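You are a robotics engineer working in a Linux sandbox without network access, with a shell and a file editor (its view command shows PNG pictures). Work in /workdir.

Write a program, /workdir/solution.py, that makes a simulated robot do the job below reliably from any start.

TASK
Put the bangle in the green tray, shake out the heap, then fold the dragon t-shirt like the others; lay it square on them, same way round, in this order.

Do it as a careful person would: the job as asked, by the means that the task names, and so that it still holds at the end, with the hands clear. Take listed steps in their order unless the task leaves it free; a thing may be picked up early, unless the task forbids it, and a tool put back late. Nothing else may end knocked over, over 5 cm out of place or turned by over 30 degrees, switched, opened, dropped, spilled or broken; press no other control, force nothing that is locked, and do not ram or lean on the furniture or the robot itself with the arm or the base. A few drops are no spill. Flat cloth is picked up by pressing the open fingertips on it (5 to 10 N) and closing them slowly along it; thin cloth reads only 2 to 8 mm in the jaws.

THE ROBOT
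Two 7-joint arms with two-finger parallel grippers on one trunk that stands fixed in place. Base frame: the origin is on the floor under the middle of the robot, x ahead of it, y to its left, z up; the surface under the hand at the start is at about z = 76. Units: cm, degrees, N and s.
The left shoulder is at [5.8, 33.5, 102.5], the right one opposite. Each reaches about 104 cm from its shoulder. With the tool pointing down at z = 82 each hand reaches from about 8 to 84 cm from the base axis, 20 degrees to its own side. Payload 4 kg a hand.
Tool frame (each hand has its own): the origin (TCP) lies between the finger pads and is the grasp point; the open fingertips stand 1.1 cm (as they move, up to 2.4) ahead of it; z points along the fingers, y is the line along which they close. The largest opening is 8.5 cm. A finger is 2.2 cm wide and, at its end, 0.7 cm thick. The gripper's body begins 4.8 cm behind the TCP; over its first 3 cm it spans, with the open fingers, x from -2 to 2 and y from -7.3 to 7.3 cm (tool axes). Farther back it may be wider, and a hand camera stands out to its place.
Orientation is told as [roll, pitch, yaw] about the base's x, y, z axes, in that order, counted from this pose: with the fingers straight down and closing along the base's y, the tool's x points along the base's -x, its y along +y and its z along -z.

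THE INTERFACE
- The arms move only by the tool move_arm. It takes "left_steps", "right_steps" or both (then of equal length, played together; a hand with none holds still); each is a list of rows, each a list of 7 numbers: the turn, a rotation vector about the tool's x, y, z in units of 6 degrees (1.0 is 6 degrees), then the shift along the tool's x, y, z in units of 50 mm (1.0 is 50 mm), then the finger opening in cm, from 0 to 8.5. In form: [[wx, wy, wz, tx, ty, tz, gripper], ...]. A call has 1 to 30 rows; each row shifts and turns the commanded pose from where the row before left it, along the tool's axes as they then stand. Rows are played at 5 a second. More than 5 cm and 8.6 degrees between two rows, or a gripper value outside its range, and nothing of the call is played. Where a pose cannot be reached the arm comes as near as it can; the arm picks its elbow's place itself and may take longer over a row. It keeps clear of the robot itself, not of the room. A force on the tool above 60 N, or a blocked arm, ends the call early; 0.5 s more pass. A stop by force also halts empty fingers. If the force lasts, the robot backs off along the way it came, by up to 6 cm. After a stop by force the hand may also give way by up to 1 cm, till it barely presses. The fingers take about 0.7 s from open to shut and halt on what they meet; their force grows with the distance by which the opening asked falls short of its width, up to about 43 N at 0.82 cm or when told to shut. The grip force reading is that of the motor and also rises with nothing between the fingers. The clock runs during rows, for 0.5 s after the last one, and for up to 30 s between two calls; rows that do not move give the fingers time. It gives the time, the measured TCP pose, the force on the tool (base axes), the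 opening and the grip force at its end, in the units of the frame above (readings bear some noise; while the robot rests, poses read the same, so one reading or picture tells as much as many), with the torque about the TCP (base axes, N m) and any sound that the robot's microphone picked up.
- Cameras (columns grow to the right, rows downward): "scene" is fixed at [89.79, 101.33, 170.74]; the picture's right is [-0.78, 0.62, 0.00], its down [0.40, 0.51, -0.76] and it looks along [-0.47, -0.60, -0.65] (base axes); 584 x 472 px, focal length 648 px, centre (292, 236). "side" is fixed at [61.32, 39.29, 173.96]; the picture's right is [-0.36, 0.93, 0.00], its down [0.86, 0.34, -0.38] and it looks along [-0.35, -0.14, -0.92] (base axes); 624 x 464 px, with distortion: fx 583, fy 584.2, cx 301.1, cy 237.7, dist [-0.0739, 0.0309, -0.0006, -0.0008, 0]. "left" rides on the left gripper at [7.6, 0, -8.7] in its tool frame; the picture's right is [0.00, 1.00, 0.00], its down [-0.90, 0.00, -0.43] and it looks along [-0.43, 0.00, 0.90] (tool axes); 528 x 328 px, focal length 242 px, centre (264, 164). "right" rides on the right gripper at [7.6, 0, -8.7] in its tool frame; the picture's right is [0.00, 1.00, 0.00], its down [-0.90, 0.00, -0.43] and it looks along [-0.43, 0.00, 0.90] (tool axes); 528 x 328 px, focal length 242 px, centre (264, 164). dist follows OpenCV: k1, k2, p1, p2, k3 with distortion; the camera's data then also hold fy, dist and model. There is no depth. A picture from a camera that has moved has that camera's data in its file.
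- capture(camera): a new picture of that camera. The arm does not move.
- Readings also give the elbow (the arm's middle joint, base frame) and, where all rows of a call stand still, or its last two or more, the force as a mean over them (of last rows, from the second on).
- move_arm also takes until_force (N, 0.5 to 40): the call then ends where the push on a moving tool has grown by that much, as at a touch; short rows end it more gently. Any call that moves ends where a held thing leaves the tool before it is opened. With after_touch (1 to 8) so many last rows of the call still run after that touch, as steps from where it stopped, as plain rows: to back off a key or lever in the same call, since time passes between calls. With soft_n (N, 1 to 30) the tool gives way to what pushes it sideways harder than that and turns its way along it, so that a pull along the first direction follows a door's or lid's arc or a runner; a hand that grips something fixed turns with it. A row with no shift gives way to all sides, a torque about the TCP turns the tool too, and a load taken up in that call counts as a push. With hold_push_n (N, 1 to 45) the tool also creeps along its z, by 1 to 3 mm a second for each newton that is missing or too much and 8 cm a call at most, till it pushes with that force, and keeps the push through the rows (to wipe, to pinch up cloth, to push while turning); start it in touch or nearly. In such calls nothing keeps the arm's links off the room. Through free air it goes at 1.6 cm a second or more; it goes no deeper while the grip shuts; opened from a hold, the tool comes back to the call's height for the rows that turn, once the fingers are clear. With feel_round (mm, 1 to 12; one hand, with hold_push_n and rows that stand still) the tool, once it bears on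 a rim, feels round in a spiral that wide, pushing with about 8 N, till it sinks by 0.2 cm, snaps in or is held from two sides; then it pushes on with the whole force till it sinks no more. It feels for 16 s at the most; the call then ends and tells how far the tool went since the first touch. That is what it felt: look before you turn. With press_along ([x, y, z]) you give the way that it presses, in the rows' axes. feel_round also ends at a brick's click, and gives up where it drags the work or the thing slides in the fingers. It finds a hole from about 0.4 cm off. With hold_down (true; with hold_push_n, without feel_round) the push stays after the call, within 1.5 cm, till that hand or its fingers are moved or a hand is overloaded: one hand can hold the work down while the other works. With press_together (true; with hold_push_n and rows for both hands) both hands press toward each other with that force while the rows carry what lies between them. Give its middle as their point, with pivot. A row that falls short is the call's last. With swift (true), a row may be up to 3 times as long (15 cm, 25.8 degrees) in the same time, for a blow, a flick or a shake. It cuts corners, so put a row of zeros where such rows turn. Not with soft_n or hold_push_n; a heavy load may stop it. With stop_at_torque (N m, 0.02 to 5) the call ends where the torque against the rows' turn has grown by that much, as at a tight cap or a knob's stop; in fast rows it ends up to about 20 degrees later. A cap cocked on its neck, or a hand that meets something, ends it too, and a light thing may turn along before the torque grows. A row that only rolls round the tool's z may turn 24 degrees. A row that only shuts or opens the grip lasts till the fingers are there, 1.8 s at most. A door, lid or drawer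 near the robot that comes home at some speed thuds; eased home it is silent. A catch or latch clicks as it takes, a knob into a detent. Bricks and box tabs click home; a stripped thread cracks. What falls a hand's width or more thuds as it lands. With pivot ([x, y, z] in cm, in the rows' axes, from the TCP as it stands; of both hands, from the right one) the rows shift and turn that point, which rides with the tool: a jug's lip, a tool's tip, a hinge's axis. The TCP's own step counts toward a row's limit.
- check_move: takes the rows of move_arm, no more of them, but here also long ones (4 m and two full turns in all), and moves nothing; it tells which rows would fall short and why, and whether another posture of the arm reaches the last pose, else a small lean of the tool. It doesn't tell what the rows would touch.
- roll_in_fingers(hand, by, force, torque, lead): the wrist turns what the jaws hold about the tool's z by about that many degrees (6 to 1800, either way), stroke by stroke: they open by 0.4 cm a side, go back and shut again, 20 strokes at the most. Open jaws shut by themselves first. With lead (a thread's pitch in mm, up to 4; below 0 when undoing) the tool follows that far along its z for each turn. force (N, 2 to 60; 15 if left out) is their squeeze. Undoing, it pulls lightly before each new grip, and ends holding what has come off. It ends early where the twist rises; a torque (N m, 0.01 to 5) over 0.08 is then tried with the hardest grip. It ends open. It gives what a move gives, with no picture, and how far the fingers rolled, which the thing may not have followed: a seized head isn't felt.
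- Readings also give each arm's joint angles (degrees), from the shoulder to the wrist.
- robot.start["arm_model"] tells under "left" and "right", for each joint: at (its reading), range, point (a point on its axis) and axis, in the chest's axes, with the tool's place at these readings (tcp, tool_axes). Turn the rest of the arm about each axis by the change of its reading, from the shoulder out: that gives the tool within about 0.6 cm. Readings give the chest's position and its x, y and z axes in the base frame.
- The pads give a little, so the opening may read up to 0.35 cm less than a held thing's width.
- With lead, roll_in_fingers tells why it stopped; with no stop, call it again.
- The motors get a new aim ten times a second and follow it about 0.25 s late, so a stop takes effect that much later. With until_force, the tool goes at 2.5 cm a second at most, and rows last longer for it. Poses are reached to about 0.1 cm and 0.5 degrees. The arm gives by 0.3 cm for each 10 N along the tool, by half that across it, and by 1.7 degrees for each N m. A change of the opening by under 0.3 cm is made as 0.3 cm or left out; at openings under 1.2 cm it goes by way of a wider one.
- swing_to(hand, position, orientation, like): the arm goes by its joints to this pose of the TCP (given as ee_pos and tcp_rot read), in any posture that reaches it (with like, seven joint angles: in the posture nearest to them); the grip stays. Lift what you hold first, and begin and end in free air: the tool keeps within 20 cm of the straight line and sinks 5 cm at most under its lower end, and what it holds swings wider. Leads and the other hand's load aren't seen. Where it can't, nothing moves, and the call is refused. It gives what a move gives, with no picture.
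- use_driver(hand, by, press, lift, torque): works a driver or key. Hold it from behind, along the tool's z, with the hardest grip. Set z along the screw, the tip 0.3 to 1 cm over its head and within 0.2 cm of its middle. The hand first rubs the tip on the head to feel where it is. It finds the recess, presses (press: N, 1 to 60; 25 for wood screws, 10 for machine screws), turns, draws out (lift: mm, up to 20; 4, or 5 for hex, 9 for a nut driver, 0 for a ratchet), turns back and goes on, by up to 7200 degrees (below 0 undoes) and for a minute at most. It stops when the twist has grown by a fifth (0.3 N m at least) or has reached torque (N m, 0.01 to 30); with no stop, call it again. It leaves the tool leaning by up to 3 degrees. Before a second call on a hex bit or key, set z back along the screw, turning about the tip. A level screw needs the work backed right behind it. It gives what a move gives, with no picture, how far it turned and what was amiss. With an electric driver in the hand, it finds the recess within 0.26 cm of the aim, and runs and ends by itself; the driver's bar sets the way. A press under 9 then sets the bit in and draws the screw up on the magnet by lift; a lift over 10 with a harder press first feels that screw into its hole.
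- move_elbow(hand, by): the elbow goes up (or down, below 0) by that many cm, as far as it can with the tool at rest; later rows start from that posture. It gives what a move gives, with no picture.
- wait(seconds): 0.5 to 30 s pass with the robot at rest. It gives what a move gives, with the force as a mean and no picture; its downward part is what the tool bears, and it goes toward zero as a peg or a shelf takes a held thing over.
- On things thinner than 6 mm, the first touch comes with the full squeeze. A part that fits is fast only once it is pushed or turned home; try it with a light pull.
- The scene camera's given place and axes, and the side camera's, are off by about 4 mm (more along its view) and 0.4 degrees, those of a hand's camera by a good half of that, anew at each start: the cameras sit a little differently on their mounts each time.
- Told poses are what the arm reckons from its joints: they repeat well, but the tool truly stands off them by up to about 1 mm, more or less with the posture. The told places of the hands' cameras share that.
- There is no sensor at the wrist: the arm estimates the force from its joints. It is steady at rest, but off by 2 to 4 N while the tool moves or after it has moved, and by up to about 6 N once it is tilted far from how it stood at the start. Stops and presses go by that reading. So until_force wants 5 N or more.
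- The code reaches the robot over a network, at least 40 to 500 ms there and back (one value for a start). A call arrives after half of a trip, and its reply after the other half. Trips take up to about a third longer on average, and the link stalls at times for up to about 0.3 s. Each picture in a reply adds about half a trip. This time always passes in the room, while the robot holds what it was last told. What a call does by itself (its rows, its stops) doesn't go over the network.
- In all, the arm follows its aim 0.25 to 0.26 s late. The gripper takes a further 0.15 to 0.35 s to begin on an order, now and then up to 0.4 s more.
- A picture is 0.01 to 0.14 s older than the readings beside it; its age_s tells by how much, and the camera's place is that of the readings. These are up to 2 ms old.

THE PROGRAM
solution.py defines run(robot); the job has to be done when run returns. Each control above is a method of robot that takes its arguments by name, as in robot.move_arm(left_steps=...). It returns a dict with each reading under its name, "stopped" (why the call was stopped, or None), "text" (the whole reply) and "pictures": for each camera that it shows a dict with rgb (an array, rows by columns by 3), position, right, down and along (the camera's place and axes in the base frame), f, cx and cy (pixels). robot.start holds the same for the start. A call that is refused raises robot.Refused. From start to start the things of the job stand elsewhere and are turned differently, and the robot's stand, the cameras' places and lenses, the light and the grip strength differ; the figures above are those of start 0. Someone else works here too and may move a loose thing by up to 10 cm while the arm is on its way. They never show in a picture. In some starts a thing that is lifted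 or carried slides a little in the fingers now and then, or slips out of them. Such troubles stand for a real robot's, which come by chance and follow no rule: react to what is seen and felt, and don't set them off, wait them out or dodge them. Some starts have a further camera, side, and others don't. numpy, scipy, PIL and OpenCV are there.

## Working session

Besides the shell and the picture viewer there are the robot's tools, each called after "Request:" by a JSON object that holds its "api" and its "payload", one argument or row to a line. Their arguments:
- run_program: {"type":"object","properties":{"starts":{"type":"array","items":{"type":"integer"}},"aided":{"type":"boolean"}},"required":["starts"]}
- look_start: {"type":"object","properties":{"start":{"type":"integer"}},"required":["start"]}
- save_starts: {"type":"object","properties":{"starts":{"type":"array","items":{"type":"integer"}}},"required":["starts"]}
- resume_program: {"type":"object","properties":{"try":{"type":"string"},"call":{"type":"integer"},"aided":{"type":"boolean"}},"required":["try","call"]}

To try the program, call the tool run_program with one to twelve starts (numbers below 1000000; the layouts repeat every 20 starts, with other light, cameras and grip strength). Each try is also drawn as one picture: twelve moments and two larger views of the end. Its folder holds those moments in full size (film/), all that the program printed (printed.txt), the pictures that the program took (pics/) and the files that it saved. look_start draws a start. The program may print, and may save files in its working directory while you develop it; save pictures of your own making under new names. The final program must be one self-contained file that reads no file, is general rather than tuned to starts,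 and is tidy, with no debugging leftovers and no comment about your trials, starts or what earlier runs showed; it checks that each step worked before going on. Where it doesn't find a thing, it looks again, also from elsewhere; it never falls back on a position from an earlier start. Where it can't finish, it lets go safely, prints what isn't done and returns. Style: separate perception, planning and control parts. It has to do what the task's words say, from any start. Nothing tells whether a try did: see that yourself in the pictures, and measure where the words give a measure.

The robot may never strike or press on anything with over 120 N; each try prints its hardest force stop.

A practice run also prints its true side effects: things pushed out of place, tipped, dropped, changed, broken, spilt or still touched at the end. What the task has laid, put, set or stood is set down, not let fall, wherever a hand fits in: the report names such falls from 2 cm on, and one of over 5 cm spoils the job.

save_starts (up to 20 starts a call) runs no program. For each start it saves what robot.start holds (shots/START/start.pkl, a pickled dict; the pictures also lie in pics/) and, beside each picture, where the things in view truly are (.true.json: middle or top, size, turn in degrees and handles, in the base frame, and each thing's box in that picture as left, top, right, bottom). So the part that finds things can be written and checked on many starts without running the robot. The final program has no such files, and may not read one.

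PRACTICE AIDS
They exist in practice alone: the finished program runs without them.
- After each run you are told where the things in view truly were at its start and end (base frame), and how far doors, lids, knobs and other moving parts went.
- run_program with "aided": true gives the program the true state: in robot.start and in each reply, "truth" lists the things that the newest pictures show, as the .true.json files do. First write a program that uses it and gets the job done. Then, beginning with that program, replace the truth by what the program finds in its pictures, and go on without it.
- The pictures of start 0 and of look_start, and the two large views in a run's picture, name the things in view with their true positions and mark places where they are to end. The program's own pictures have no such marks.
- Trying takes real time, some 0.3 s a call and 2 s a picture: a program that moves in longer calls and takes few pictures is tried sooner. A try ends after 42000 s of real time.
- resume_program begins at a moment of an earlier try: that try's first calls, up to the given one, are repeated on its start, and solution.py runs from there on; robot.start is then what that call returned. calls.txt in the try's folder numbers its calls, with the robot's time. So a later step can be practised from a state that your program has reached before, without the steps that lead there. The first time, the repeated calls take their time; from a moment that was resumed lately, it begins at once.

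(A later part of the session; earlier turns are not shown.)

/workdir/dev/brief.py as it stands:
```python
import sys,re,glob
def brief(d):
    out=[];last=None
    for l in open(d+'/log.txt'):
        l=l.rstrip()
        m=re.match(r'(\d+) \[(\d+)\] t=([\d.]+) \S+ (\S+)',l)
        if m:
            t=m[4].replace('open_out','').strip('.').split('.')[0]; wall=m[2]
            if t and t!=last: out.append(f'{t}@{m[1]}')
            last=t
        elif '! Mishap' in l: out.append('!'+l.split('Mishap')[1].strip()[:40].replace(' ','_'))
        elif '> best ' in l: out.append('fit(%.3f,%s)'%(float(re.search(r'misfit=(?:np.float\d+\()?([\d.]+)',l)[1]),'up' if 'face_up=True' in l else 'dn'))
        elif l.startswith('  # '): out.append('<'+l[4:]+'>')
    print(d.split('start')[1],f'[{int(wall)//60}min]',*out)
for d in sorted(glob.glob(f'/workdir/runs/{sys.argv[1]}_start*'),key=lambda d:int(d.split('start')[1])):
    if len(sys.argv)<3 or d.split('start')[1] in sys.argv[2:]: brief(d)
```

```bash
cd /workdir; ls dev runs | head -120; nproc
```

```text
dev:
base0.py
brief.py
build.sh
c.sh
chroma.py
cost.py
dry.py
e1.py
e2.py
e3.py
e4.py
ed.py
gridv.py
hooks.py
ik.py
kin.py
looks.py
mock.py
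mock_steps.py
mont.py
ortho.py
pilev.py
seq.py
t_crease.py
t_cross.py
t_dec.py
t_fit4.py
t_fold.py
t_hang.py
t_pile.py
t_pile2.py
t_plan.py
t_survey.py
trouble.sh
view.py

runs:
002_start0
003_start1
003_start12
003_start13
003_start18
003_start2
003_start6
003_start7
003_start8
004_start0
004_start1
004_start10
004_start11
004_start14
004_start16
004_start19
004_start2
004_start3
004_start5
004_start6
004_start7
005_start0
005_start1
005_start2
005_start3
005_start4
005_start5
005_start6
005_start7
005_start8
005_start9
006_start10
006_start11
006_start12
006_start13
006_start14
006_start15
006_start16
006_start17
006_start18
006_start19
007_start0
007_start1
007_start10
007_start12
007_start16
007_start18
007_start19
007_start2
007_start3
007_start5
007_start7
007_start8
008_start0
008_start1
008_start12
008_start14
008_start18
008_start19
008_start2
008_start3
008_start5
008_start6
008_start7
008_start8
009_start0
009_start1
009_start12
009_start18
009_start6
010_start1
010_start12
010_start18
010_start6
011_start0
011_start1
011_start12
011_start14
011_start18
011_start19
011_start2
011_start3
2
```

Request:
{"api": "run_program", "payload": {
  "starts": [20,21,22,23,24,27,28,31,32,34,37,38],
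  "aided": true
}}

```text
start 20: the program ran to its end; ended at 467 s after 185 calls; force stops 0; side effects: none; picture: runs/012_start20/film.png
truly, at the start (base frame, cm): bangle middle [41.4, 37.2, 77.1], turned -179.0 degrees; bangle tray top [36.5, 56.5, 76.5], turned -107.0 degrees; dragon t-shirt middle [46.4, 10.1, 80.3], its own corners (two of the hem, then the upper outer ends) [[52.7, 19.8, 76.2], [47.8, 15.6, 76.1], [35.2, 17.0, 77.1], [44.2, 17.5, 76.1]], the middle of its top edge [40.4, 5.3, 78.3], 13% lying open; green tray middle [36.5, 56.5, 77.2], turned -107.0 degrees
truly, at the end (base frame, cm): bangle middle [36.4, 56.7, 77.6], turned -179.0 degrees; bangle tray top [36.5, 56.5, 76.5], turned -107.0 degrees; dragon t-shirt middle [67.8, 30.4, 76.6], its own corners (two of the hem, then the upper outer ends) [[53.8, 35.8, 76.4], [78.9, 70.7, 77.3], [35.1, 38.9, 76.4], [91.0, -3.1, 77.2]], the middle of its top edge [55.9, 7.3, 76.2], 65% lying open
truly, parts that move: laptop lid turns from 0 (shut) to 125 (open) degrees: 110.1 at the start, 110.1 to 110.1 on the way, 110.1 at the end; lint roller's sticky roll turns from 0 (shut) to 360 (open) degrees: 0 at the start, 0 to 0 on the way, 0 at the end
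cut

start 21: the program ran to its end; ended at 430 s after 196 calls; force stops 0; side effects: none; picture: runs/012_start21/film.png
truly, at the start (base frame, cm): bangle middle [39.7, 31.4, 77.1], turned -147.0 degrees; bangle tray top [42.3, 47.5, 76.5], turned -78.0 degrees; dragon t-shirt middle [44.7, -1.3, 80.3], its own corners (two of the hem, then the upper outer ends) [[51.8, -10.5, 76.2], [49.4, -4.5, 76.1], [54.8, 7.0, 77.1], [52.4, -1.7, 76.1]], the middle of its top edge [42.1, 5.9, 78.3], 13% lying open; green tray middle [42.3, 47.5, 77.2], turned -78.0 degrees
truly, at the end (base frame, cm): bangle middle [42.0, 47.6, 77.6], turned -150.0 degrees; bangle tray top [42.3, 47.5, 76.5], turned -78.0 degrees; dragon t-shirt middle [49.3, 13.2, 77.5], its own corners (two of the hem, then the upper outer ends) [[56.4, 20.4, 76.2], [74.6, 46.2, 76.9], [47.7, 1.6, 77.1], [37.2, -12.3, 76.1]], the middle of its top edge [30.5, -3.7, 77.0], 37% lying open
truly, parts that move: laptop lid turns from 0 (shut) to 125 (open) degrees: 110.1 at the start, 110.1 to 110.1 on the way, 110.1 at the end; lint roller's sticky roll turns from 0 (shut) to 360 (open) degrees: 0 at the start, 0 to 0 on the way, 0 at the end
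cut

start 22: the program ran to its end; ended at 401 s after 164 calls; force stops 0; side effects: none; picture: runs/012_start22/film.png
truly, at the start (base frame, cm): bangle middle [48.6, 28.4, 77.1], turned 141.0 degrees; bangle tray top [52.2, 44.7, 76.5], turned -118.0 degrees; dragon t-shirt middle [53.8, 0.7, 80.3], its own corners (two of the hem, then the upper outer ends) [[43.0, -3.5, 76.2], [49.4, -2.9, 76.1], [58.9, -11.4, 77.1], [51.2, -6.6, 76.1]], the middle of its top edge [61.5, 1.1, 78.3], 13% lying open; green tray middle [52.2, 44.7, 77.2], turned -118.0 degrees
truly, at the end (base frame, cm): bangle middle [51.7, 45.1, 77.6], turned 138.0 degrees; bangle tray top [52.2, 44.7, 76.5], turned -118.0 degrees; dragon t-shirt middle [84.2, 24.1, 77.3], its own corners (two of the hem, then the upper outer ends) [[97.7, -13.4, 76.2], [65.8, 1.6, 77.0], [71.2, 55.0, 76.5], [83.8, 13.2, 76.2]], the middle of its top edge [84.1, 49.6, 76.2], 37% lying open
truly, parts that move: laptop lid turns from 0 (shut) to 125 (open) degrees: 110.1 at the start, 110.1 to 110.1 on the way, 110.1 at the end; lint roller's sticky roll turns from 0 (shut) to 360 (open) degrees: 0 at the start, 0 to 0 on the way, 0 at the end
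cut

start 23: the program ran to its end; ended at 438 s after 190 calls; force stops 0; side effects: none; picture: runs/012_start23/film.png
truly, at the start (base frame, cm): bangle middle [41.0, 24.8, 77.1], turned -82.0 degrees; bangle tray top [47.1, 46.7, 76.5], turned -56.0 degrees; dragon t-shirt middle [48.7, 0.5, 80.3], its own corners (two of the hem, then the upper outer ends) [[38.7, -5.2, 76.2], [44.9, -3.7, 76.1], [55.5, -10.7, 77.1], [47.2, -7.1, 76.1]], the middle of its top edge [56.3, 2.1, 78.3], 13% lying open; green tray middle [47.1, 46.7, 77.2], turned -56.0 degrees
truly, at the end (base frame, cm): bangle middle [46.7, 47.4, 77.6], turned -88.0 degrees; bangle tray top [47.1, 46.7, 76.5], turned -56.0 degrees; dragon t-shirt middle [55.9, 19.4, 77.5], its own corners (two of the hem, then the upper outer ends) [[64.7, 31.3, 76.2], [78.6, 46.9, 76.1], [50.4, 6.2, 78.6], [37.7, -6.2, 76.9]], the middle of its top edge [53.1, -3.0, 77.0], 36% lying open
truly, parts that move: laptop lid turns from 0 (shut) to 125 (open) degrees: 110.1 at the start, 110.1 to 110.1 on the way, 110.1 at the end; lint roller's sticky roll turns from 0 (shut) to 360 (open) degrees: 0 at the start, 0 to 0 on the way, 0 at the end
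cut

start 24: the program ran to its end; ended at 438 s after 184 calls; force stops 0; side effects: none; picture: runs/012_start24/film.png
truly, at the start (base frame, cm): bangle middle [52.0, 33.5, 77.1], turned -34.0 degrees; bangle tray top [45.8, 52.0, 76.5], turned -84.0 degrees; dragon t-shirt middle [56.2, 4.3, 80.3], its own corners (two of the hem, then the upper outer ends) [[67.0, 8.4, 76.2], [60.6, 7.9, 76.1], [51.2, 16.4, 77.1], [58.8, 11.5, 76.1]], the middle of its top edge [48.5, 3.9, 78.3], 13% lying open; green tray middle [45.8, 52.0, 77.2], turned -84.0 degrees
truly, at the end (base frame, cm): bangle middle [45.8, 52.3, 77.6], turned -35.0 degrees; bangle tray top [45.8, 52.1, 76.5], turned -84.0 degrees; dragon t-shirt middle [68.3, 33.0, 77.5], its own corners (two of the hem, then the upper outer ends) [[49.0, 29.3, 76.2], [53.8, 44.5, 76.2], [52.8, 49.1, 79.2], [90.9, 4.6, 77.6]], the middle of its top edge [61.3, 24.2, 77.2], 49% lying open
truly, parts that move: laptop lid turns from 0 (shut) to 125 (open) degrees: 110.1 at the start, 110.1 to 110.1 on the way, 110.1 at the end; lint roller's sticky roll turns from 0 (shut) to 360 (open) degrees: 0 at the start, 0 to 0 on the way, 0 at the end
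cut

start 27: the program ran to its end; ended at 480 s after 224 calls; force stops 0; side effects: none; picture: runs/012_start27/film.png
truly, at the start (base frame, cm): bangle middle [53.5, 35.2, 77.1], turned 133.0 degrees; bangle tray top [55.8, 50.3, 76.5], turned -114.0 degrees; dragon t-shirt middle [60.1, 8.6, 80.3], its own corners (two of the hem, then the upper outer ends) [[69.6, 2.0, 76.2], [65.6, 7.0, 76.1], [67.3, 19.6, 77.1], [67.6, 10.6, 76.1]], the middle of its top edge [55.4, 14.7, 78.3], 13% lying open; green tray middle [55.8, 50.3, 77.2], turned -114.0 degrees
truly, at the end (base frame, cm): bangle middle [55.1, 50.7, 77.6], turned 135.0 degrees; bangle tray top [55.8, 50.3, 76.5], turned -114.0 degrees; dragon t-shirt middle [54.4, -37.1, 81.4], its own corners (two of the hem, then the upper outer ends) [[55.1, -24.5, 80.9], [56.2, -25.1, 81.3], [63.1, -31.1, 81.9], [48.8, -38.0, 81.7]], the middle of its top edge [53.0, -19.6, 80.1], 26% lying open
truly, parts that move: laptop lid turns from 0 (shut) to 125 (open) degrees: 110.1 at the start, 110.1 to 110.1 on the way, 110.1 at the end; lint roller's sticky roll turns from 0 (shut) to 360 (open) degrees: 0 at the start, 0 to 0 on the way, 0 at the end
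cut

start 28: the program ran to its end; ended at 432 s after 190 calls; force stops 0; side effects: none; picture: runs/012_start28/film.png
truly, at the start (base frame, cm): bangle middle [58.9, 44.7, 77.1], turned -161.0 degrees; bangle tray top [55.6, 68.0, 76.5], turned -99.0 degrees; dragon t-shirt middle [58.7, 15.4, 80.3], its own corners (two of the hem, then the upper outer ends) [[49.0, 9.0, 76.2], [55.2, 10.9, 76.1], [66.2, 4.6, 77.1], [57.7, 7.8, 76.1]], the middle of its top edge [66.1, 17.5, 78.3], 13% lying open; green tray middle [55.6, 68.0, 77.2], turned -99.0 degrees
truly, at the end (base frame, cm): bangle middle [55.7, 68.1, 77.6], turned -162.0 degrees; bangle tray top [55.6, 68.0, 76.5], turned -99.0 degrees; dragon t-shirt middle [65.4, 38.3, 77.7], its own corners (two of the hem, then the upper outer ends) [[84.7, 65.0, 78.4], [82.4, 54.7, 76.6], [65.7, 12.7, 76.4], [54.0, 27.0, 80.0]], the middle of its top edge [53.1, 16.2, 76.2], 33% lying open
truly, parts that move: laptop lid turns from 0 (shut) to 125 (open) degrees: 110.1 at the start, 110.1 to 110.1 on the way, 110.1 at the end; lint roller's sticky roll turns from 0 (shut) to 360 (open) degrees: 0 at the start, 0 to 0 on the way, 0 at the end
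cut

start 31: the program ran to its end; ended at 445 s after 203 calls; force stops 0; side effects: none; picture: runs/012_start31/film.png
truly, at the start (base frame, cm): bangle middle [42.7, 30.5, 77.1], turned 54.0 degrees; bangle tray top [39.7, 57.3, 76.5], turned -76.0 degrees; dragon t-shirt middle [44.6, 5.0, 80.1], its own corners (two of the hem, then the upper outer ends) [[49.5, 18.4, 76.2], [46.4, 4.9, 76.1], [37.3, 13.9, 76.3], [52.7, 11.7, 76.1]], the middle of its top edge [43.2, -8.8, 76.9], 13% lying open; green tray middle [39.7, 57.3, 77.2], turned -76.0 degrees
truly, at the end (base frame, cm): bangle middle [39.5, 57.4, 77.6], turned 54.0 degrees; bangle tray top [39.7, 57.3, 76.5], turned -76.0 degrees; dragon t-shirt middle [40.2, -43.2, 81.3], its own corners (two of the hem, then the upper outer ends) [[40.6, -31.3, 80.8], [48.8, -33.5, 82.0], [42.9, -39.4, 80.7], [25.0, -40.8, 79.8]], the middle of its top edge [38.4, -25.0, 79.8], 29% lying open; folded orange t-shirt middle [39.1, -44.0, 78.9], turned -3.0 degrees
truly, parts that move: laptop lid turns from 0 (shut) to 125 (open) degrees: 110.1 at the start, 110.1 to 110.1 on the way, 110.1 at the end; lint roller's sticky roll turns from 0 (shut) to 360 (open) degrees: 0 at the start, 0 to 0 on the way, 0 at the end
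cut

start 32: the program ran to its end; ended at 490 s after 215 calls; force stops 0; side effects: none; picture: runs/012_start32/film.png
truly, at the start (base frame, cm): bangle middle [55.9, 40.8, 77.1], turned -77.0 degrees; bangle tray top [54.0, 60.3, 76.5], turned -76.0 degrees; dragon t-shirt middle [59.7, 15.2, 80.1], its own corners (two of the hem, then the upper outer ends) [[70.4, 24.6, 76.2], [61.2, 14.3, 76.1], [57.5, 26.5, 76.3], [70.0, 17.1, 76.1]], the middle of its top edge [51.7, 3.7, 76.9], 13% lying open; green tray middle [54.0, 60.3, 77.2], turned -76.0 degrees
truly, at the end (base frame, cm): bangle middle [53.6, 60.3, 77.6], turned -79.0 degrees; bangle tray top [54.0, 60.3, 76.5], turned -76.0 degrees; dragon t-shirt middle [55.4, -33.1, 81.3], its own corners (two of the hem, then the upper outer ends) [[56.8, -20.2, 81.0], [58.4, -20.1, 80.5], [62.3, -23.3, 82.6], [44.1, -29.5, 80.1]], the middle of its top edge [56.6, -16.0, 80.1], 28% lying open; folded orange t-shirt middle [54.8, -30.3, 78.9], turned 1.0 degrees
truly, parts that move: laptop lid turns from 0 (shut) to 125 (open) degrees: 110.1 at the start, 110.1 to 110.1 on the way, 110.1 at the end
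cut

start 34: the program ran to its end; ended at 505 s after 200 calls; force stops 0; side effects: none; picture: runs/012_start34/film.png
truly, at the start (base frame, cm): bangle middle [58.0, 29.4, 77.1], turned -168.0 degrees; bangle tray top [55.2, 55.8, 76.5], turned -91.0 degrees; dragon t-shirt middle [60.2, 5.3, 80.1], its own corners (two of the hem, then the upper outer ends) [[70.3, -4.7, 76.2], [59.4, 3.7, 76.1], [71.3, 8.3, 76.3], [62.9, -4.8, 76.1]], the middle of its top edge [48.2, 12.4, 76.9], 13% lying open; green tray middle [55.2, 55.8, 77.2], turned -91.0 degrees
truly, at the end (base frame, cm): bangle middle [56.6, 56.6, 77.6], turned -168.0 degrees; bangle tray top [57.4, 55.9, 76.5], turned -93.0 degrees; dragon t-shirt middle [54.1, -43.7, 81.3], its own corners (two of the hem, then the upper outer ends) [[54.8, -29.6, 80.6], [56.7, -32.6, 81.0], [60.9, -39.2, 80.9], [45.0, -41.3, 81.0]], the middle of its top edge [52.7, -25.2, 80.1], 28% lying open; folded orange t-shirt middle [54.8, -40.3, 78.9], turned 1.0 degrees
truly, parts that move: laptop lid turns from 0 (shut) to 125 (open) degrees: 110.1 at the start, 110.1 to 110.1 on the way, 110.1 at the end; lint roller's sticky roll turns from 0 (shut) to 360 (open) degrees: 0 at the start, 0 to 0 on the way, 0 at the end
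cut

start 37: the program ran to its end; ended at 450 s after 180 calls; force stops 0; side effects: none; picture: runs/012_start37/film.png
truly, at the start (base frame, cm): bangle middle [54.8, 28.9, 77.1], turned 83.0 degrees; bangle tray top [51.3, 48.0, 76.5], turned -79.0 degrees; dragon t-shirt middle [60.0, 0.4, 80.1], its own corners (two of the hem, then the upper outer ends) [[74.1, -1.5, 76.2], [60.3, -1.4, 76.1], [67.1, 9.4, 76.3], [68.2, -6.1, 76.1]], the middle of its top edge [46.1, -1.2, 76.9], 13% lying open; green tray middle [51.3, 48.0, 77.2], turned -79.0 degrees
truly, at the end (base frame, cm): bangle middle [51.0, 47.7, 77.6], turned 76.0 degrees; bangle tray top [51.3, 48.0, 76.5], turned -79.0 degrees; dragon t-shirt middle [62.3, 19.9, 77.3], its own corners (two of the hem, then the upper outer ends) [[61.7, 26.8, 76.9], [84.8, 48.3, 77.5], [60.8, 7.0, 77.1], [54.2, -2.4, 76.4]], the middle of its top edge [42.9, 4.1, 77.2], 37% lying open
truly, parts that move: laptop lid turns from 0 (shut) to 125 (open) degrees: 110.1 at the start, 110.1 to 110.1 on the way, 110.1 at the end
cut

start 38: the program ran to its end; ended at 439 s after 171 calls; force stops 0; side effects: none; picture: runs/012_start38/film.png
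truly, at the start (base frame, cm): bangle middle [58.4, 25.7, 77.1], turned 75.0 degrees; bangle tray top [50.1, 43.4, 76.5], turned -77.0 degrees; dragon t-shirt middle [59.0, -5.9, 80.3], its own corners (two of the hem, then the upper outer ends) [[59.7, -17.5, 76.2], [61.1, -11.2, 76.1], [72.0, -4.7, 77.1], [65.2, -10.6, 76.1]], the middle of its top edge [60.9, 1.5, 78.3], 13% lying open; green tray middle [50.1, 43.4, 77.2], turned -77.0 degrees
truly, at the end (base frame, cm): bangle middle [49.7, 43.4, 77.6], turned 74.0 degrees; bangle tray top [50.1, 43.4, 76.5], turned -77.0 degrees; dragon t-shirt middle [77.6, 10.1, 77.0], its own corners (two of the hem, then the upper outer ends) [[59.3, 33.2, 76.2], [74.7, 44.7, 77.0], [69.5, -1.1, 77.6], [64.5, -9.2, 76.2]], the middle of its top edge [89.9, -20.4, 76.4], 54% lying open
truly, parts that move: laptop lid turns from 0 (shut) to 125 (open) degrees: 110.1 at the start, 110.1 to 110.1 on the way, 110.1 at the end
cut
```

```bash
cd /workdir && python3 dev/brief.py 012 | cut -c1-700
```

```text
20 [110min] <stroke 0.0> put_bangle_away@1 survey@25 take_heap@34 draw_out@36 take_end@43 draw_out@47 spread@54 fit(0.040,up) lay_by_side@66 fit(0.019,dn) fold_sides@81 fold_across@115 stack_up@130 take_off_pile@152 take_end@163 draw_out@167 spread@174
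21 [103min] <stroke 5.0> put_bangle_away@1 survey@25 take_heap@34 draw_out@36 take_end@43 draw_out@47 spread@54 fit(0.094,dn) lay_by_side@66 fit(0.052,up) lay_by_side@81 swing@94 fit(0.022,dn) fold_sides@97 fold_across@131 stack_up@146 take_off_pile@168 !stopped_in_row_13_(left_hand):_the_held_ put_down@173 take_heap@177 draw_out@179 take_end@186 draw_out@190
22 [106min] <stroke 0.0> put_bangle_away@1 survey@25 take_heap@33 draw_out@35 take_end@42 draw_out@46 spread@53 fit(0.075,dn) lay_by_side@65 fit(0.063,dn) lay_by_side@80 fit(0.100,dn) lay_by_side@95 swing@108 fit(0.106,dn) lay_by_side@111 fit(0.139,dn) lay_by_side@126 fit(0.133,dn) take_end@141 draw_out@145 swing@150 spread@153
23 [100min] <stroke 5.0> put_bangle_away@1 survey@27 take_heap@36 draw_out@38 take_end@45 draw_out@49 spread@56 fit(0.029,dn) lay_by_side@68 swing@81 fit(0.047,up) lay_by_side@84 fit(0.036,dn) fold_sides@99 fold_across@133 stack_up@148 take_off_pile@169 take_end@180 draw_out@184
24 [107min] <stroke 0.0> put_bangle_away@1 survey@25 take_heap@33 draw_out@35 take_end@42 draw_out@46 spread@53 fit(0.041,up) lay_by_side@65 fit(0.025,dn) fold_sides@80 fold_across@114 stack_up@129 take_off_pile@151 take_end@162 draw_out@166 spread@173
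27 [112min] <stroke 0.0> put_bangle_away@1 survey@25 take_heap@33 draw_out@35 take_end@42 draw_out@46 spread@53 fit(0.044,dn) lay_by_side@65 fit(0.082,up) lay_by_side@80 fit(0.075,dn) lay_by_side@95 fit(0.095,up) lay_by_side@110 fit(0.030,dn) lay_by_side@125 fit(0.079,up) lay_by_side@140 fit(0.049,dn) fold_sides@155 fold_across@189 stack_up@204
28 [105min] <stroke 5.0> put_bangle_away@1 survey@27 take_heap@35 draw_out@37 take_end@44 draw_out@48 spread@55 fit(0.159,dn) lay_by_side@67 fit(0.063,up) lay_by_side@82 fit(0.036,dn) fold_sides@97 fold_across@131 stack_up@146 take_off_pile@169 take_end@180 draw_out@184
31 [108min] <stroke 5.0> put_bangle_away@1 survey@27 take_heap@36 draw_out@38 take_end@45 draw_out@49 spread@56 !the_cloth_slipped_out put_down@63 swing@66 take_heap@69 draw_out@73 take_end@80 draw_out@84 spread@91 fit(0.063,dn) lay_by_side@103 fit(0.092,up) lay_by_side@118 fit(0.024,dn) fold_sides@133 fold_across@167 stack_up@182
32 [113min] <stroke 5.0> put_bangle_away@1 survey@27 take_heap@35 draw_out@37 take_end@44 draw_out@48 spread@55 fit(0.243,dn) take_end@67 draw_out@71 spread@78 fit(0.064,up) take_end@90 draw_out@94 spread@101 fit(0.052,dn) lay_by_side@113 fit(0.042,up) lay_by_side@128 fit(0.049,dn) fold_sides@143 fold_across@178 stack_up@193
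34 [108min] <stroke 5.0> put_bangle_away@1 !stopped_in_row_3_(left_hand):_the_held_t survey@37 take_heap@45 draw_out@47 take_end@54 draw_out@58 spread@65 fit(0.056,up) take_end@77 draw_out@81 spread@88 fit(0.027,dn) lay_by_side@100 fit(0.039,up) lay_by_side@115 swing@128 fit(0.032,dn) fold_sides@131 fold_across@165 stack_up@180
37 [108min] <stroke 0.0> put_bangle_away@1 survey@25 take_heap@33 draw_out@35 take_end@42 draw_out@46 spread@53 fit(0.088,dn) take_end@65 draw_out@69 spread@76 fit(0.039,up) lay_by_side@88 fit(0.062,dn) fold_sides@103 !a_side_cannot_be_folded_as_it_lies put_down@120 fit(0.073,dn) lay_by_side@124 fit(0.083,up) lay_by_side@139 fit(0.051,dn) lay_by_side@154 swing@167 fit(0.056,dn) take_end@170 draw_out@174
38 [109min] <stroke 5.0> put_bangle_away@1 survey@25 take_heap@33 draw_out@35 take_end@42 draw_out@46 spread@53 fit(0.182,dn) take_end@65 draw_out@69 spread@76 fit(0.237,dn) take_end@88 draw_out@92 spread@99 fit(0.134,dn) lay_by_side@111 fit(0.161,dn) take_end@126 draw_out@130 spread@137 fit(0.131,up) take_end@149 draw_out@153 spread@160
```

```bash
cd /workdir && cat dev/seq.py dev/pilev.py dev/brief.py dev/c.sh dev/trouble.sh; dev/trouble.sh 012 | cut -c1-220 | head -40
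```

```text
"""seq.py RUN COLS start:from-to ... : looks cropped round the shirt, +y up, robot at the left"""
import os
from gridv import *
ims=[];lab=[]
K=int(os.environ.get('K',5)); H=int(os.environ.get('H',40))
for s,lo,hi in sel(sys.argv[3:]):
    for n,P in looks(f'/workdir/runs/{sys.argv[1]}_start{s}').items():
        if lo<=n<=hi and truth(P):
            t=truth(P); o=np.round(np.array(t['centre'][:2])/10)*10 if os.environ.get('R') else t['centre'][:2]
            im,to=framed(P,o,90,(-H,H),(-H,H),K,grid=bool(os.environ.get('G')))
            for c,col in zip(t['own_corners']+[t['neck']],((255,0,0),(0,0,255),(0,140,255),(255,200,0),(255,0,255))): cv2.circle(im,tuple(map(int,to((o[0]-c[0],c[1]-o[1])))),3,col,-1)
            ims.append(im); lab.append(f'{s}:{n} ({o[0]:.0f},{o[1]:.0f})')
mont(ims,int(sys.argv[2]),'/workdir/tmp/m.png',ims[0].shape[1],lab)
"""pilev.py RUN COLS starts : pile looks with the truth box"""
from gridv import *
ims=[];lab=[]
for s,lo,hi in sel(sys.argv[3:]):
    A=pics(f'/workdir/runs/{sys.argv[1]}_start{s}'); t=truth(list(A.values()),'folded orange')
    for n,p in A.items():
        if lo<=n<=hi and p['meta']['cam']=='right' and not p['meta']['tag'].startswith('x.') and p['position'][1]<-20 and p['position'][2]>120 and (lo or 'measure' not in p['meta']['tag']):
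            im,to=framed([p],t['centre'][:2],90+S.wrap(t['yaw'],90),(-22,22),(-25,32),9,80.5,False)
            cv2.polylines(im,[to(np.array([(1,1),(1,-1),(-1,-1),(-1,1)])*[14.3,18.6])],True,(255,0,0),1); ims.append(im); lab.append(f'{s}:{n}')
mont(ims,int(sys.argv[2]),'/workdir/tmp/m.png',None,lab)
import sys,re,glob
def brief(d):
    out=[];last=None
    for l in open(d+'/log.txt'):
        l=l.rstrip()
        m=re.match(r'(\d+) \[(\d+)\] t=([\d.]+) \S+ (\S+)',l)
        if m:
            t=m[4].replace('open_out','').strip('.').split('.')[0]; wall=m[2]
            if t and t!=last: out.append(f'{t}@{m[1]}')
            last=t
        elif '! Mishap' in l: out.append('!'+l.split('Mishap')[1].strip()[:40].replace(' ','_'))
        elif '> best ' in l: out.append('fit(%.3f,%s)'%(float(re.search(r'misfit=(?:np.float\d+\()?([\d.]+)',l)[1]),'up' if 'face_up=True' in l else 'dn'))
        elif l.startswith('  # '): out.append('<'+l[4:]+'>')
    print(d.split('start')[1],f'[{int(wall)//60}min]',*out)
for d in sorted(glob.glob(f'/workdir/runs/{sys.argv[1]}_start*'),key=lambda d:int(d.split('start')[1])):
    if len(sys.argv)<3 or d.split('start')[1] in sys.argv[2:]: brief(d)
#!/bin/sh
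# c.sh RUN START FROM TO : log lines of calls FROM..TO
awk -v a=$3 -v b=$4 '/^[0-9]+ /{n=$1} n>=a&&n<=b' /workdir/runs/$1_start$2/log.txt | grep -v 'cap \(left\|scene\)' | sed 's/np.float[0-9]*//g; s/array//g; s/\([0-9]\.[0-9][0-9]\)[0-9]*/\1/g; s/ \[[0-9]*\] t=[0-9.]*//; s/open_out\.//; s/, /,/g; s/,flap=0.0,crease=99.0.*//' | (if [ -z "$Q" ]; then sed 's/ q\[[^]]*\]//g'; else cat; fi) | cut -c1-${W:-260}
#!/bin/sh
cd /workdir; grep 'reach\|stopped\|swing\|clear\|elbow' runs/$1*/log.txt | grep -v 'put_bangle_away.swing\|stretch' | sed 's/runs...._start//; s/.log.txt//; s/ F\[[^]]*\] g[0-9.]*//g; s/ \[[0-9]*\] t=[0-9.]*//; s/out of reach, approached as far as the arm can: //; s/(1 is at the shoulder)//; s/\.[0-9]\([],]\)/\1/g; s/open_out\.//' | cut -c1-${W:-230}
20:29 +2.2 survey.measure_pile.raise_elbow  l[56,36,136] q[-5,17,-1,31,-2,103,4] r[39,-48,122] q[-74,13,-40,66,-16,104,121]  right hand row 1
20:132 +4.1 stack_up.measure_pile.raise_elbow  l[56,36,136] q[-7,17,-5,31,0,103,3] r[39,-45,123] q[-44,7,-4,70,-24,107,124]  right hand row 1
20:150 +1.5 stack_up.raise_elbow  l[56,35,136] q[0,17,10,31,-6,103,5] r[39,-45,123] q[-83,13,-56,69,-14,104,113]  right hand row 1
21:29 +2.1 survey.measure_pile.raise_elbow  l[56,36,136] q[-6,17,-2,31,-1,102,3] r[39,-48,122] q[-71,12,-35,67,-18,104,122]  right hand row 1
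21:94 +3.2 swing  l[56,36,136] q[-2,17,7,32,-6,102,5] r[52,-7,133] q[42,21,9,32,12,101,-29] 
21:148 +2.1 stack_up.measure_pile.raise_elbow  l[56,36,136] q[-5,17,-1,31,-2,103,4] r[38,-56,122] q[-71,14,-28,62,-15,104,130]  right hand row 1
21:166 +2.0 stack_up.raise_elbow  l[56,36,136] q[0,17,11,31,-8,103,6] r[38,-56,122] q[-76,15,-36,62,-13,103,128]  right hand row 1
21:172 +3.5 take_off_pile.draw_out 15 l[29,-17,155] q[62,10,-5,28,3,76,-24] r[60,-45,112] q[-5,37,23,42,-14,104,20] stopped in row 13 (left hand): the held thing left the tool; the commanded pose is now the measured one 
21:  ! Mishap stopped in row 13 (left hand): the held thing left the tool; the commanded pose is now the measured one
22:108 +1.9 swing  l[56,36,136] q[0,17,12,32,-8,103,6] r[52,-7,133] q[42,22,11,31,10,102,-29] 
22:150 +2.0 swing  l[56,36,136] q[-2,17,8,32,-6,102,5] r[52,-7,133] q[48,22,25,31,2,102,-26] 
23:31 +2.7 survey.measure_pile.raise_elbow  l[56,36,136] q[-13,18,-18,30,8,103,0] r[44,-49,122] q[-68,20,-46,59,-10,103,111]  right hand row 1
23:81 +1.9 swing  l[56,36,136] q[-11,17,-14,31,4,102,1] r[52,-7,133] q[44,22,15,31,8,102,-28] 
23:167 +2.2 stack_up.raise_elbow  l[56,36,136] q[0,16,12,32,-8,102,6] r[44,-36,123] q[52,14,53,67,15,102,-87]  right hand row 1
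24:131 +1.7 stack_up.measure_pile.raise_elbow  l[56,35,136] q[-7,17,-5,32,0,102,3] r[49,-30,123] q[38,17,26,59,19,104,-98]  right hand row 1
24:149 +2.6 stack_up.raise_elbow  l[56,36,136] q[2,17,15,31,-10,103,6] r[49,-30,122] q[38,17,27,60,19,103,-98]  right hand row 1
27:223 +1.7 stack_up.raise_elbow  l[56,36,136] q[-6,17,-2,31,0,103,3] r[54,-26,122] q[40,24,32,50,13,102,-97]  right hand row 1
28:148 +2.7 stack_up.measure_pile.raise_elbow  l[56,35,136] q[-10,18,-12,30,4,103,2] r[55,-38,122] q[-27,24,-8,48,-24,104,103]  right hand row 1
28:151 +1.9 stack_up.swing  l[56,36,136] q[-10,17,-12,31,4,102,2] r[52,-7,133] q[44,21,14,31,8,102,-28] 
28:167 +2.1 stack_up.raise_elbow  l[56,36,136] q[-3,18,3,30,-4,104,4] r[55,-38,122] q[-32,26,-19,47,-18,103,100]  right hand row 1
31:31 +1.9 survey.measure_pile.raise_elbow  l[56,35,136] q[-12,18,-15,31,5,102,1] r[39,-48,122] q[-77,14,-47,66,-14,103,118]  right hand row 1
31:66 +2.5 swing  l[56,36,136] q[-9,17,-10,31,3,103,2] r[52,-7,133] q[43,22,12,30,10,102,-28] 
31:184 +2.1 stack_up.measure_pile.raise_elbow  l[56,35,136] q[-4,17,2,31,-3,103,4] r[39,-49,122] q[-83,14,-52,67,-13,103,118]  right hand row 1
31:202 +2.0 stack_up.raise_elbow  l[56,35,136] q[1,17,12,30,-8,103,6] r[39,-49,122] q[-75,12,-39,67,-17,104,122]  right hand row 1
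32:158 +2.7 fold_sides.fold_side.swing  l[56,35,136] q[-1,17,7,31,-5,102,5] r[52,-7,133] q[43,22,14,30,8,102,-28] 
32:195 +2.8 stack_up.measure_pile.raise_elbow  l[56,35,136] q[-12,18,-16,30,7,103,1] r[54,-39,122] q[-26,24,-4,48,-26,106,106]  right hand row 1
32:198 +2.3 stack_up.swing  l[56,36,136] q[-12,18,-16,30,7,103,1] r[52,-7,133] q[43,22,12,30,9,102,-28] 
32:214 +2.2 stack_up.raise_elbow  l[56,36,136] q[0,17,10,31,-7,103,6] r[54,-39,122] q[-45,30,-49,46,-2,102,92]  right hand row 1
34:12 +1.6 put_bangle_away.carry_bangle 3 l[57,33,82] q[1,42,3,89,-2,49,3] r[52,-7,133] q[43,21,12,31,10,102,-28] stopped in row 3 (left hand): the held thing left the tool; the commanded pose is now the measured one sto
34:  ! Mishap stopped in row 3 (left hand): the held thing left the tool; the commanded pose is now the measured one
34:128 +2.2 swing  l[56,36,136] q[-9,17,-8,32,2,102,3] r[52,-7,133] q[44,22,14,30,8,103,-28] 
34:199 +2.1 stack_up.raise_elbow  l[56,36,136] q[0,16,10,33,-7,102,5] r[54,-31,122] q[37,25,37,51,12,102,-90]  right hand row 1
37:167 +2.1 swing  l[56,36,136] q[-6,17,-1,32,-2,102,4] r[52,-7,133] q[43,22,13,30,8,103,-28] 
```

```bash
cd /workdir/dev && python3 pilev.py 012 5 20 21 23 24 27 28 31 32 34 && grep -h "flaws\|# stroke" ../runs/012_start{20,21,23,24,27,28,31,32,34}/log.txt
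```

```text
  # stroke 0.0
  > flaws {'width': 2.4, 'edges': 1.3, 'length': -1.4, 'middle': -1.4}
  > flaws {'width': 2.4, 'edges': 3.1, 'length': 10.4, 'middle': -0.7}
  # stroke 5.0
  > flaws {'width': 6.3, 'edges': 6.0, 'length': 0.8, 'middle': -1.4}
  > flaws {'width': 4.5, 'edges': 4.1, 'length': -22.1, 'middle': 0.0}
  # stroke 5.0
  > flaws {'width': 1.6, 'edges': 0.8, 'length': -1.2, 'middle': -0.2}
  > flaws {'width': 2.0, 'edges': 5.1, 'length': -22.4, 'middle': 0.0}
  # stroke 0.0
  > flaws {'width': 1.9, 'edges': 0.6, 'length': -2.7, 'middle': 0.5}
  > flaws {'width': 2.5, 'edges': 1.8, 'length': -22.2, 'middle': 0.0}
  # stroke 0.0
  > flaws {'width': 0.5, 'edges': 2.6, 'length': -1.7, 'middle': -3.0}
  > flaws {'width': 0.3, 'edges': 1.1, 'length': -22.2, 'middle': 0.0}
  # stroke 5.0
  > flaws {'width': 0.3, 'edges': 1.2, 'length': -3.5, 'middle': -0.3}
  > flaws {'width': 2.2, 'edges': 3.3, 'length': -4.5, 'middle': -0.3}
  # stroke 5.0
  > flaws {'width': 3.9, 'edges': 3.0, 'length': 1.3, 'middle': -0.3}
  > flaws {'width': 1.8, 'edges': 2.0, 'length': -21.8, 'middle': 0.0}
  # stroke 5.0
  > flaws {'width': 1.3, 'edges': 0.9, 'length': -2.4, 'middle': -3.0}
  > flaws {'width': 1.7, 'edges': 5.1, 'length': -22.2, 'middle': 0.0}
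  # stroke 5.0
  > flaws {'width': 1.5, 'edges': 1.5, 'length': -1.4, 'middle': -3.4}
  > flaws {'width': 1.1, 'edges': 1.7, 'length': -22.4, 'middle': 0.0}
```

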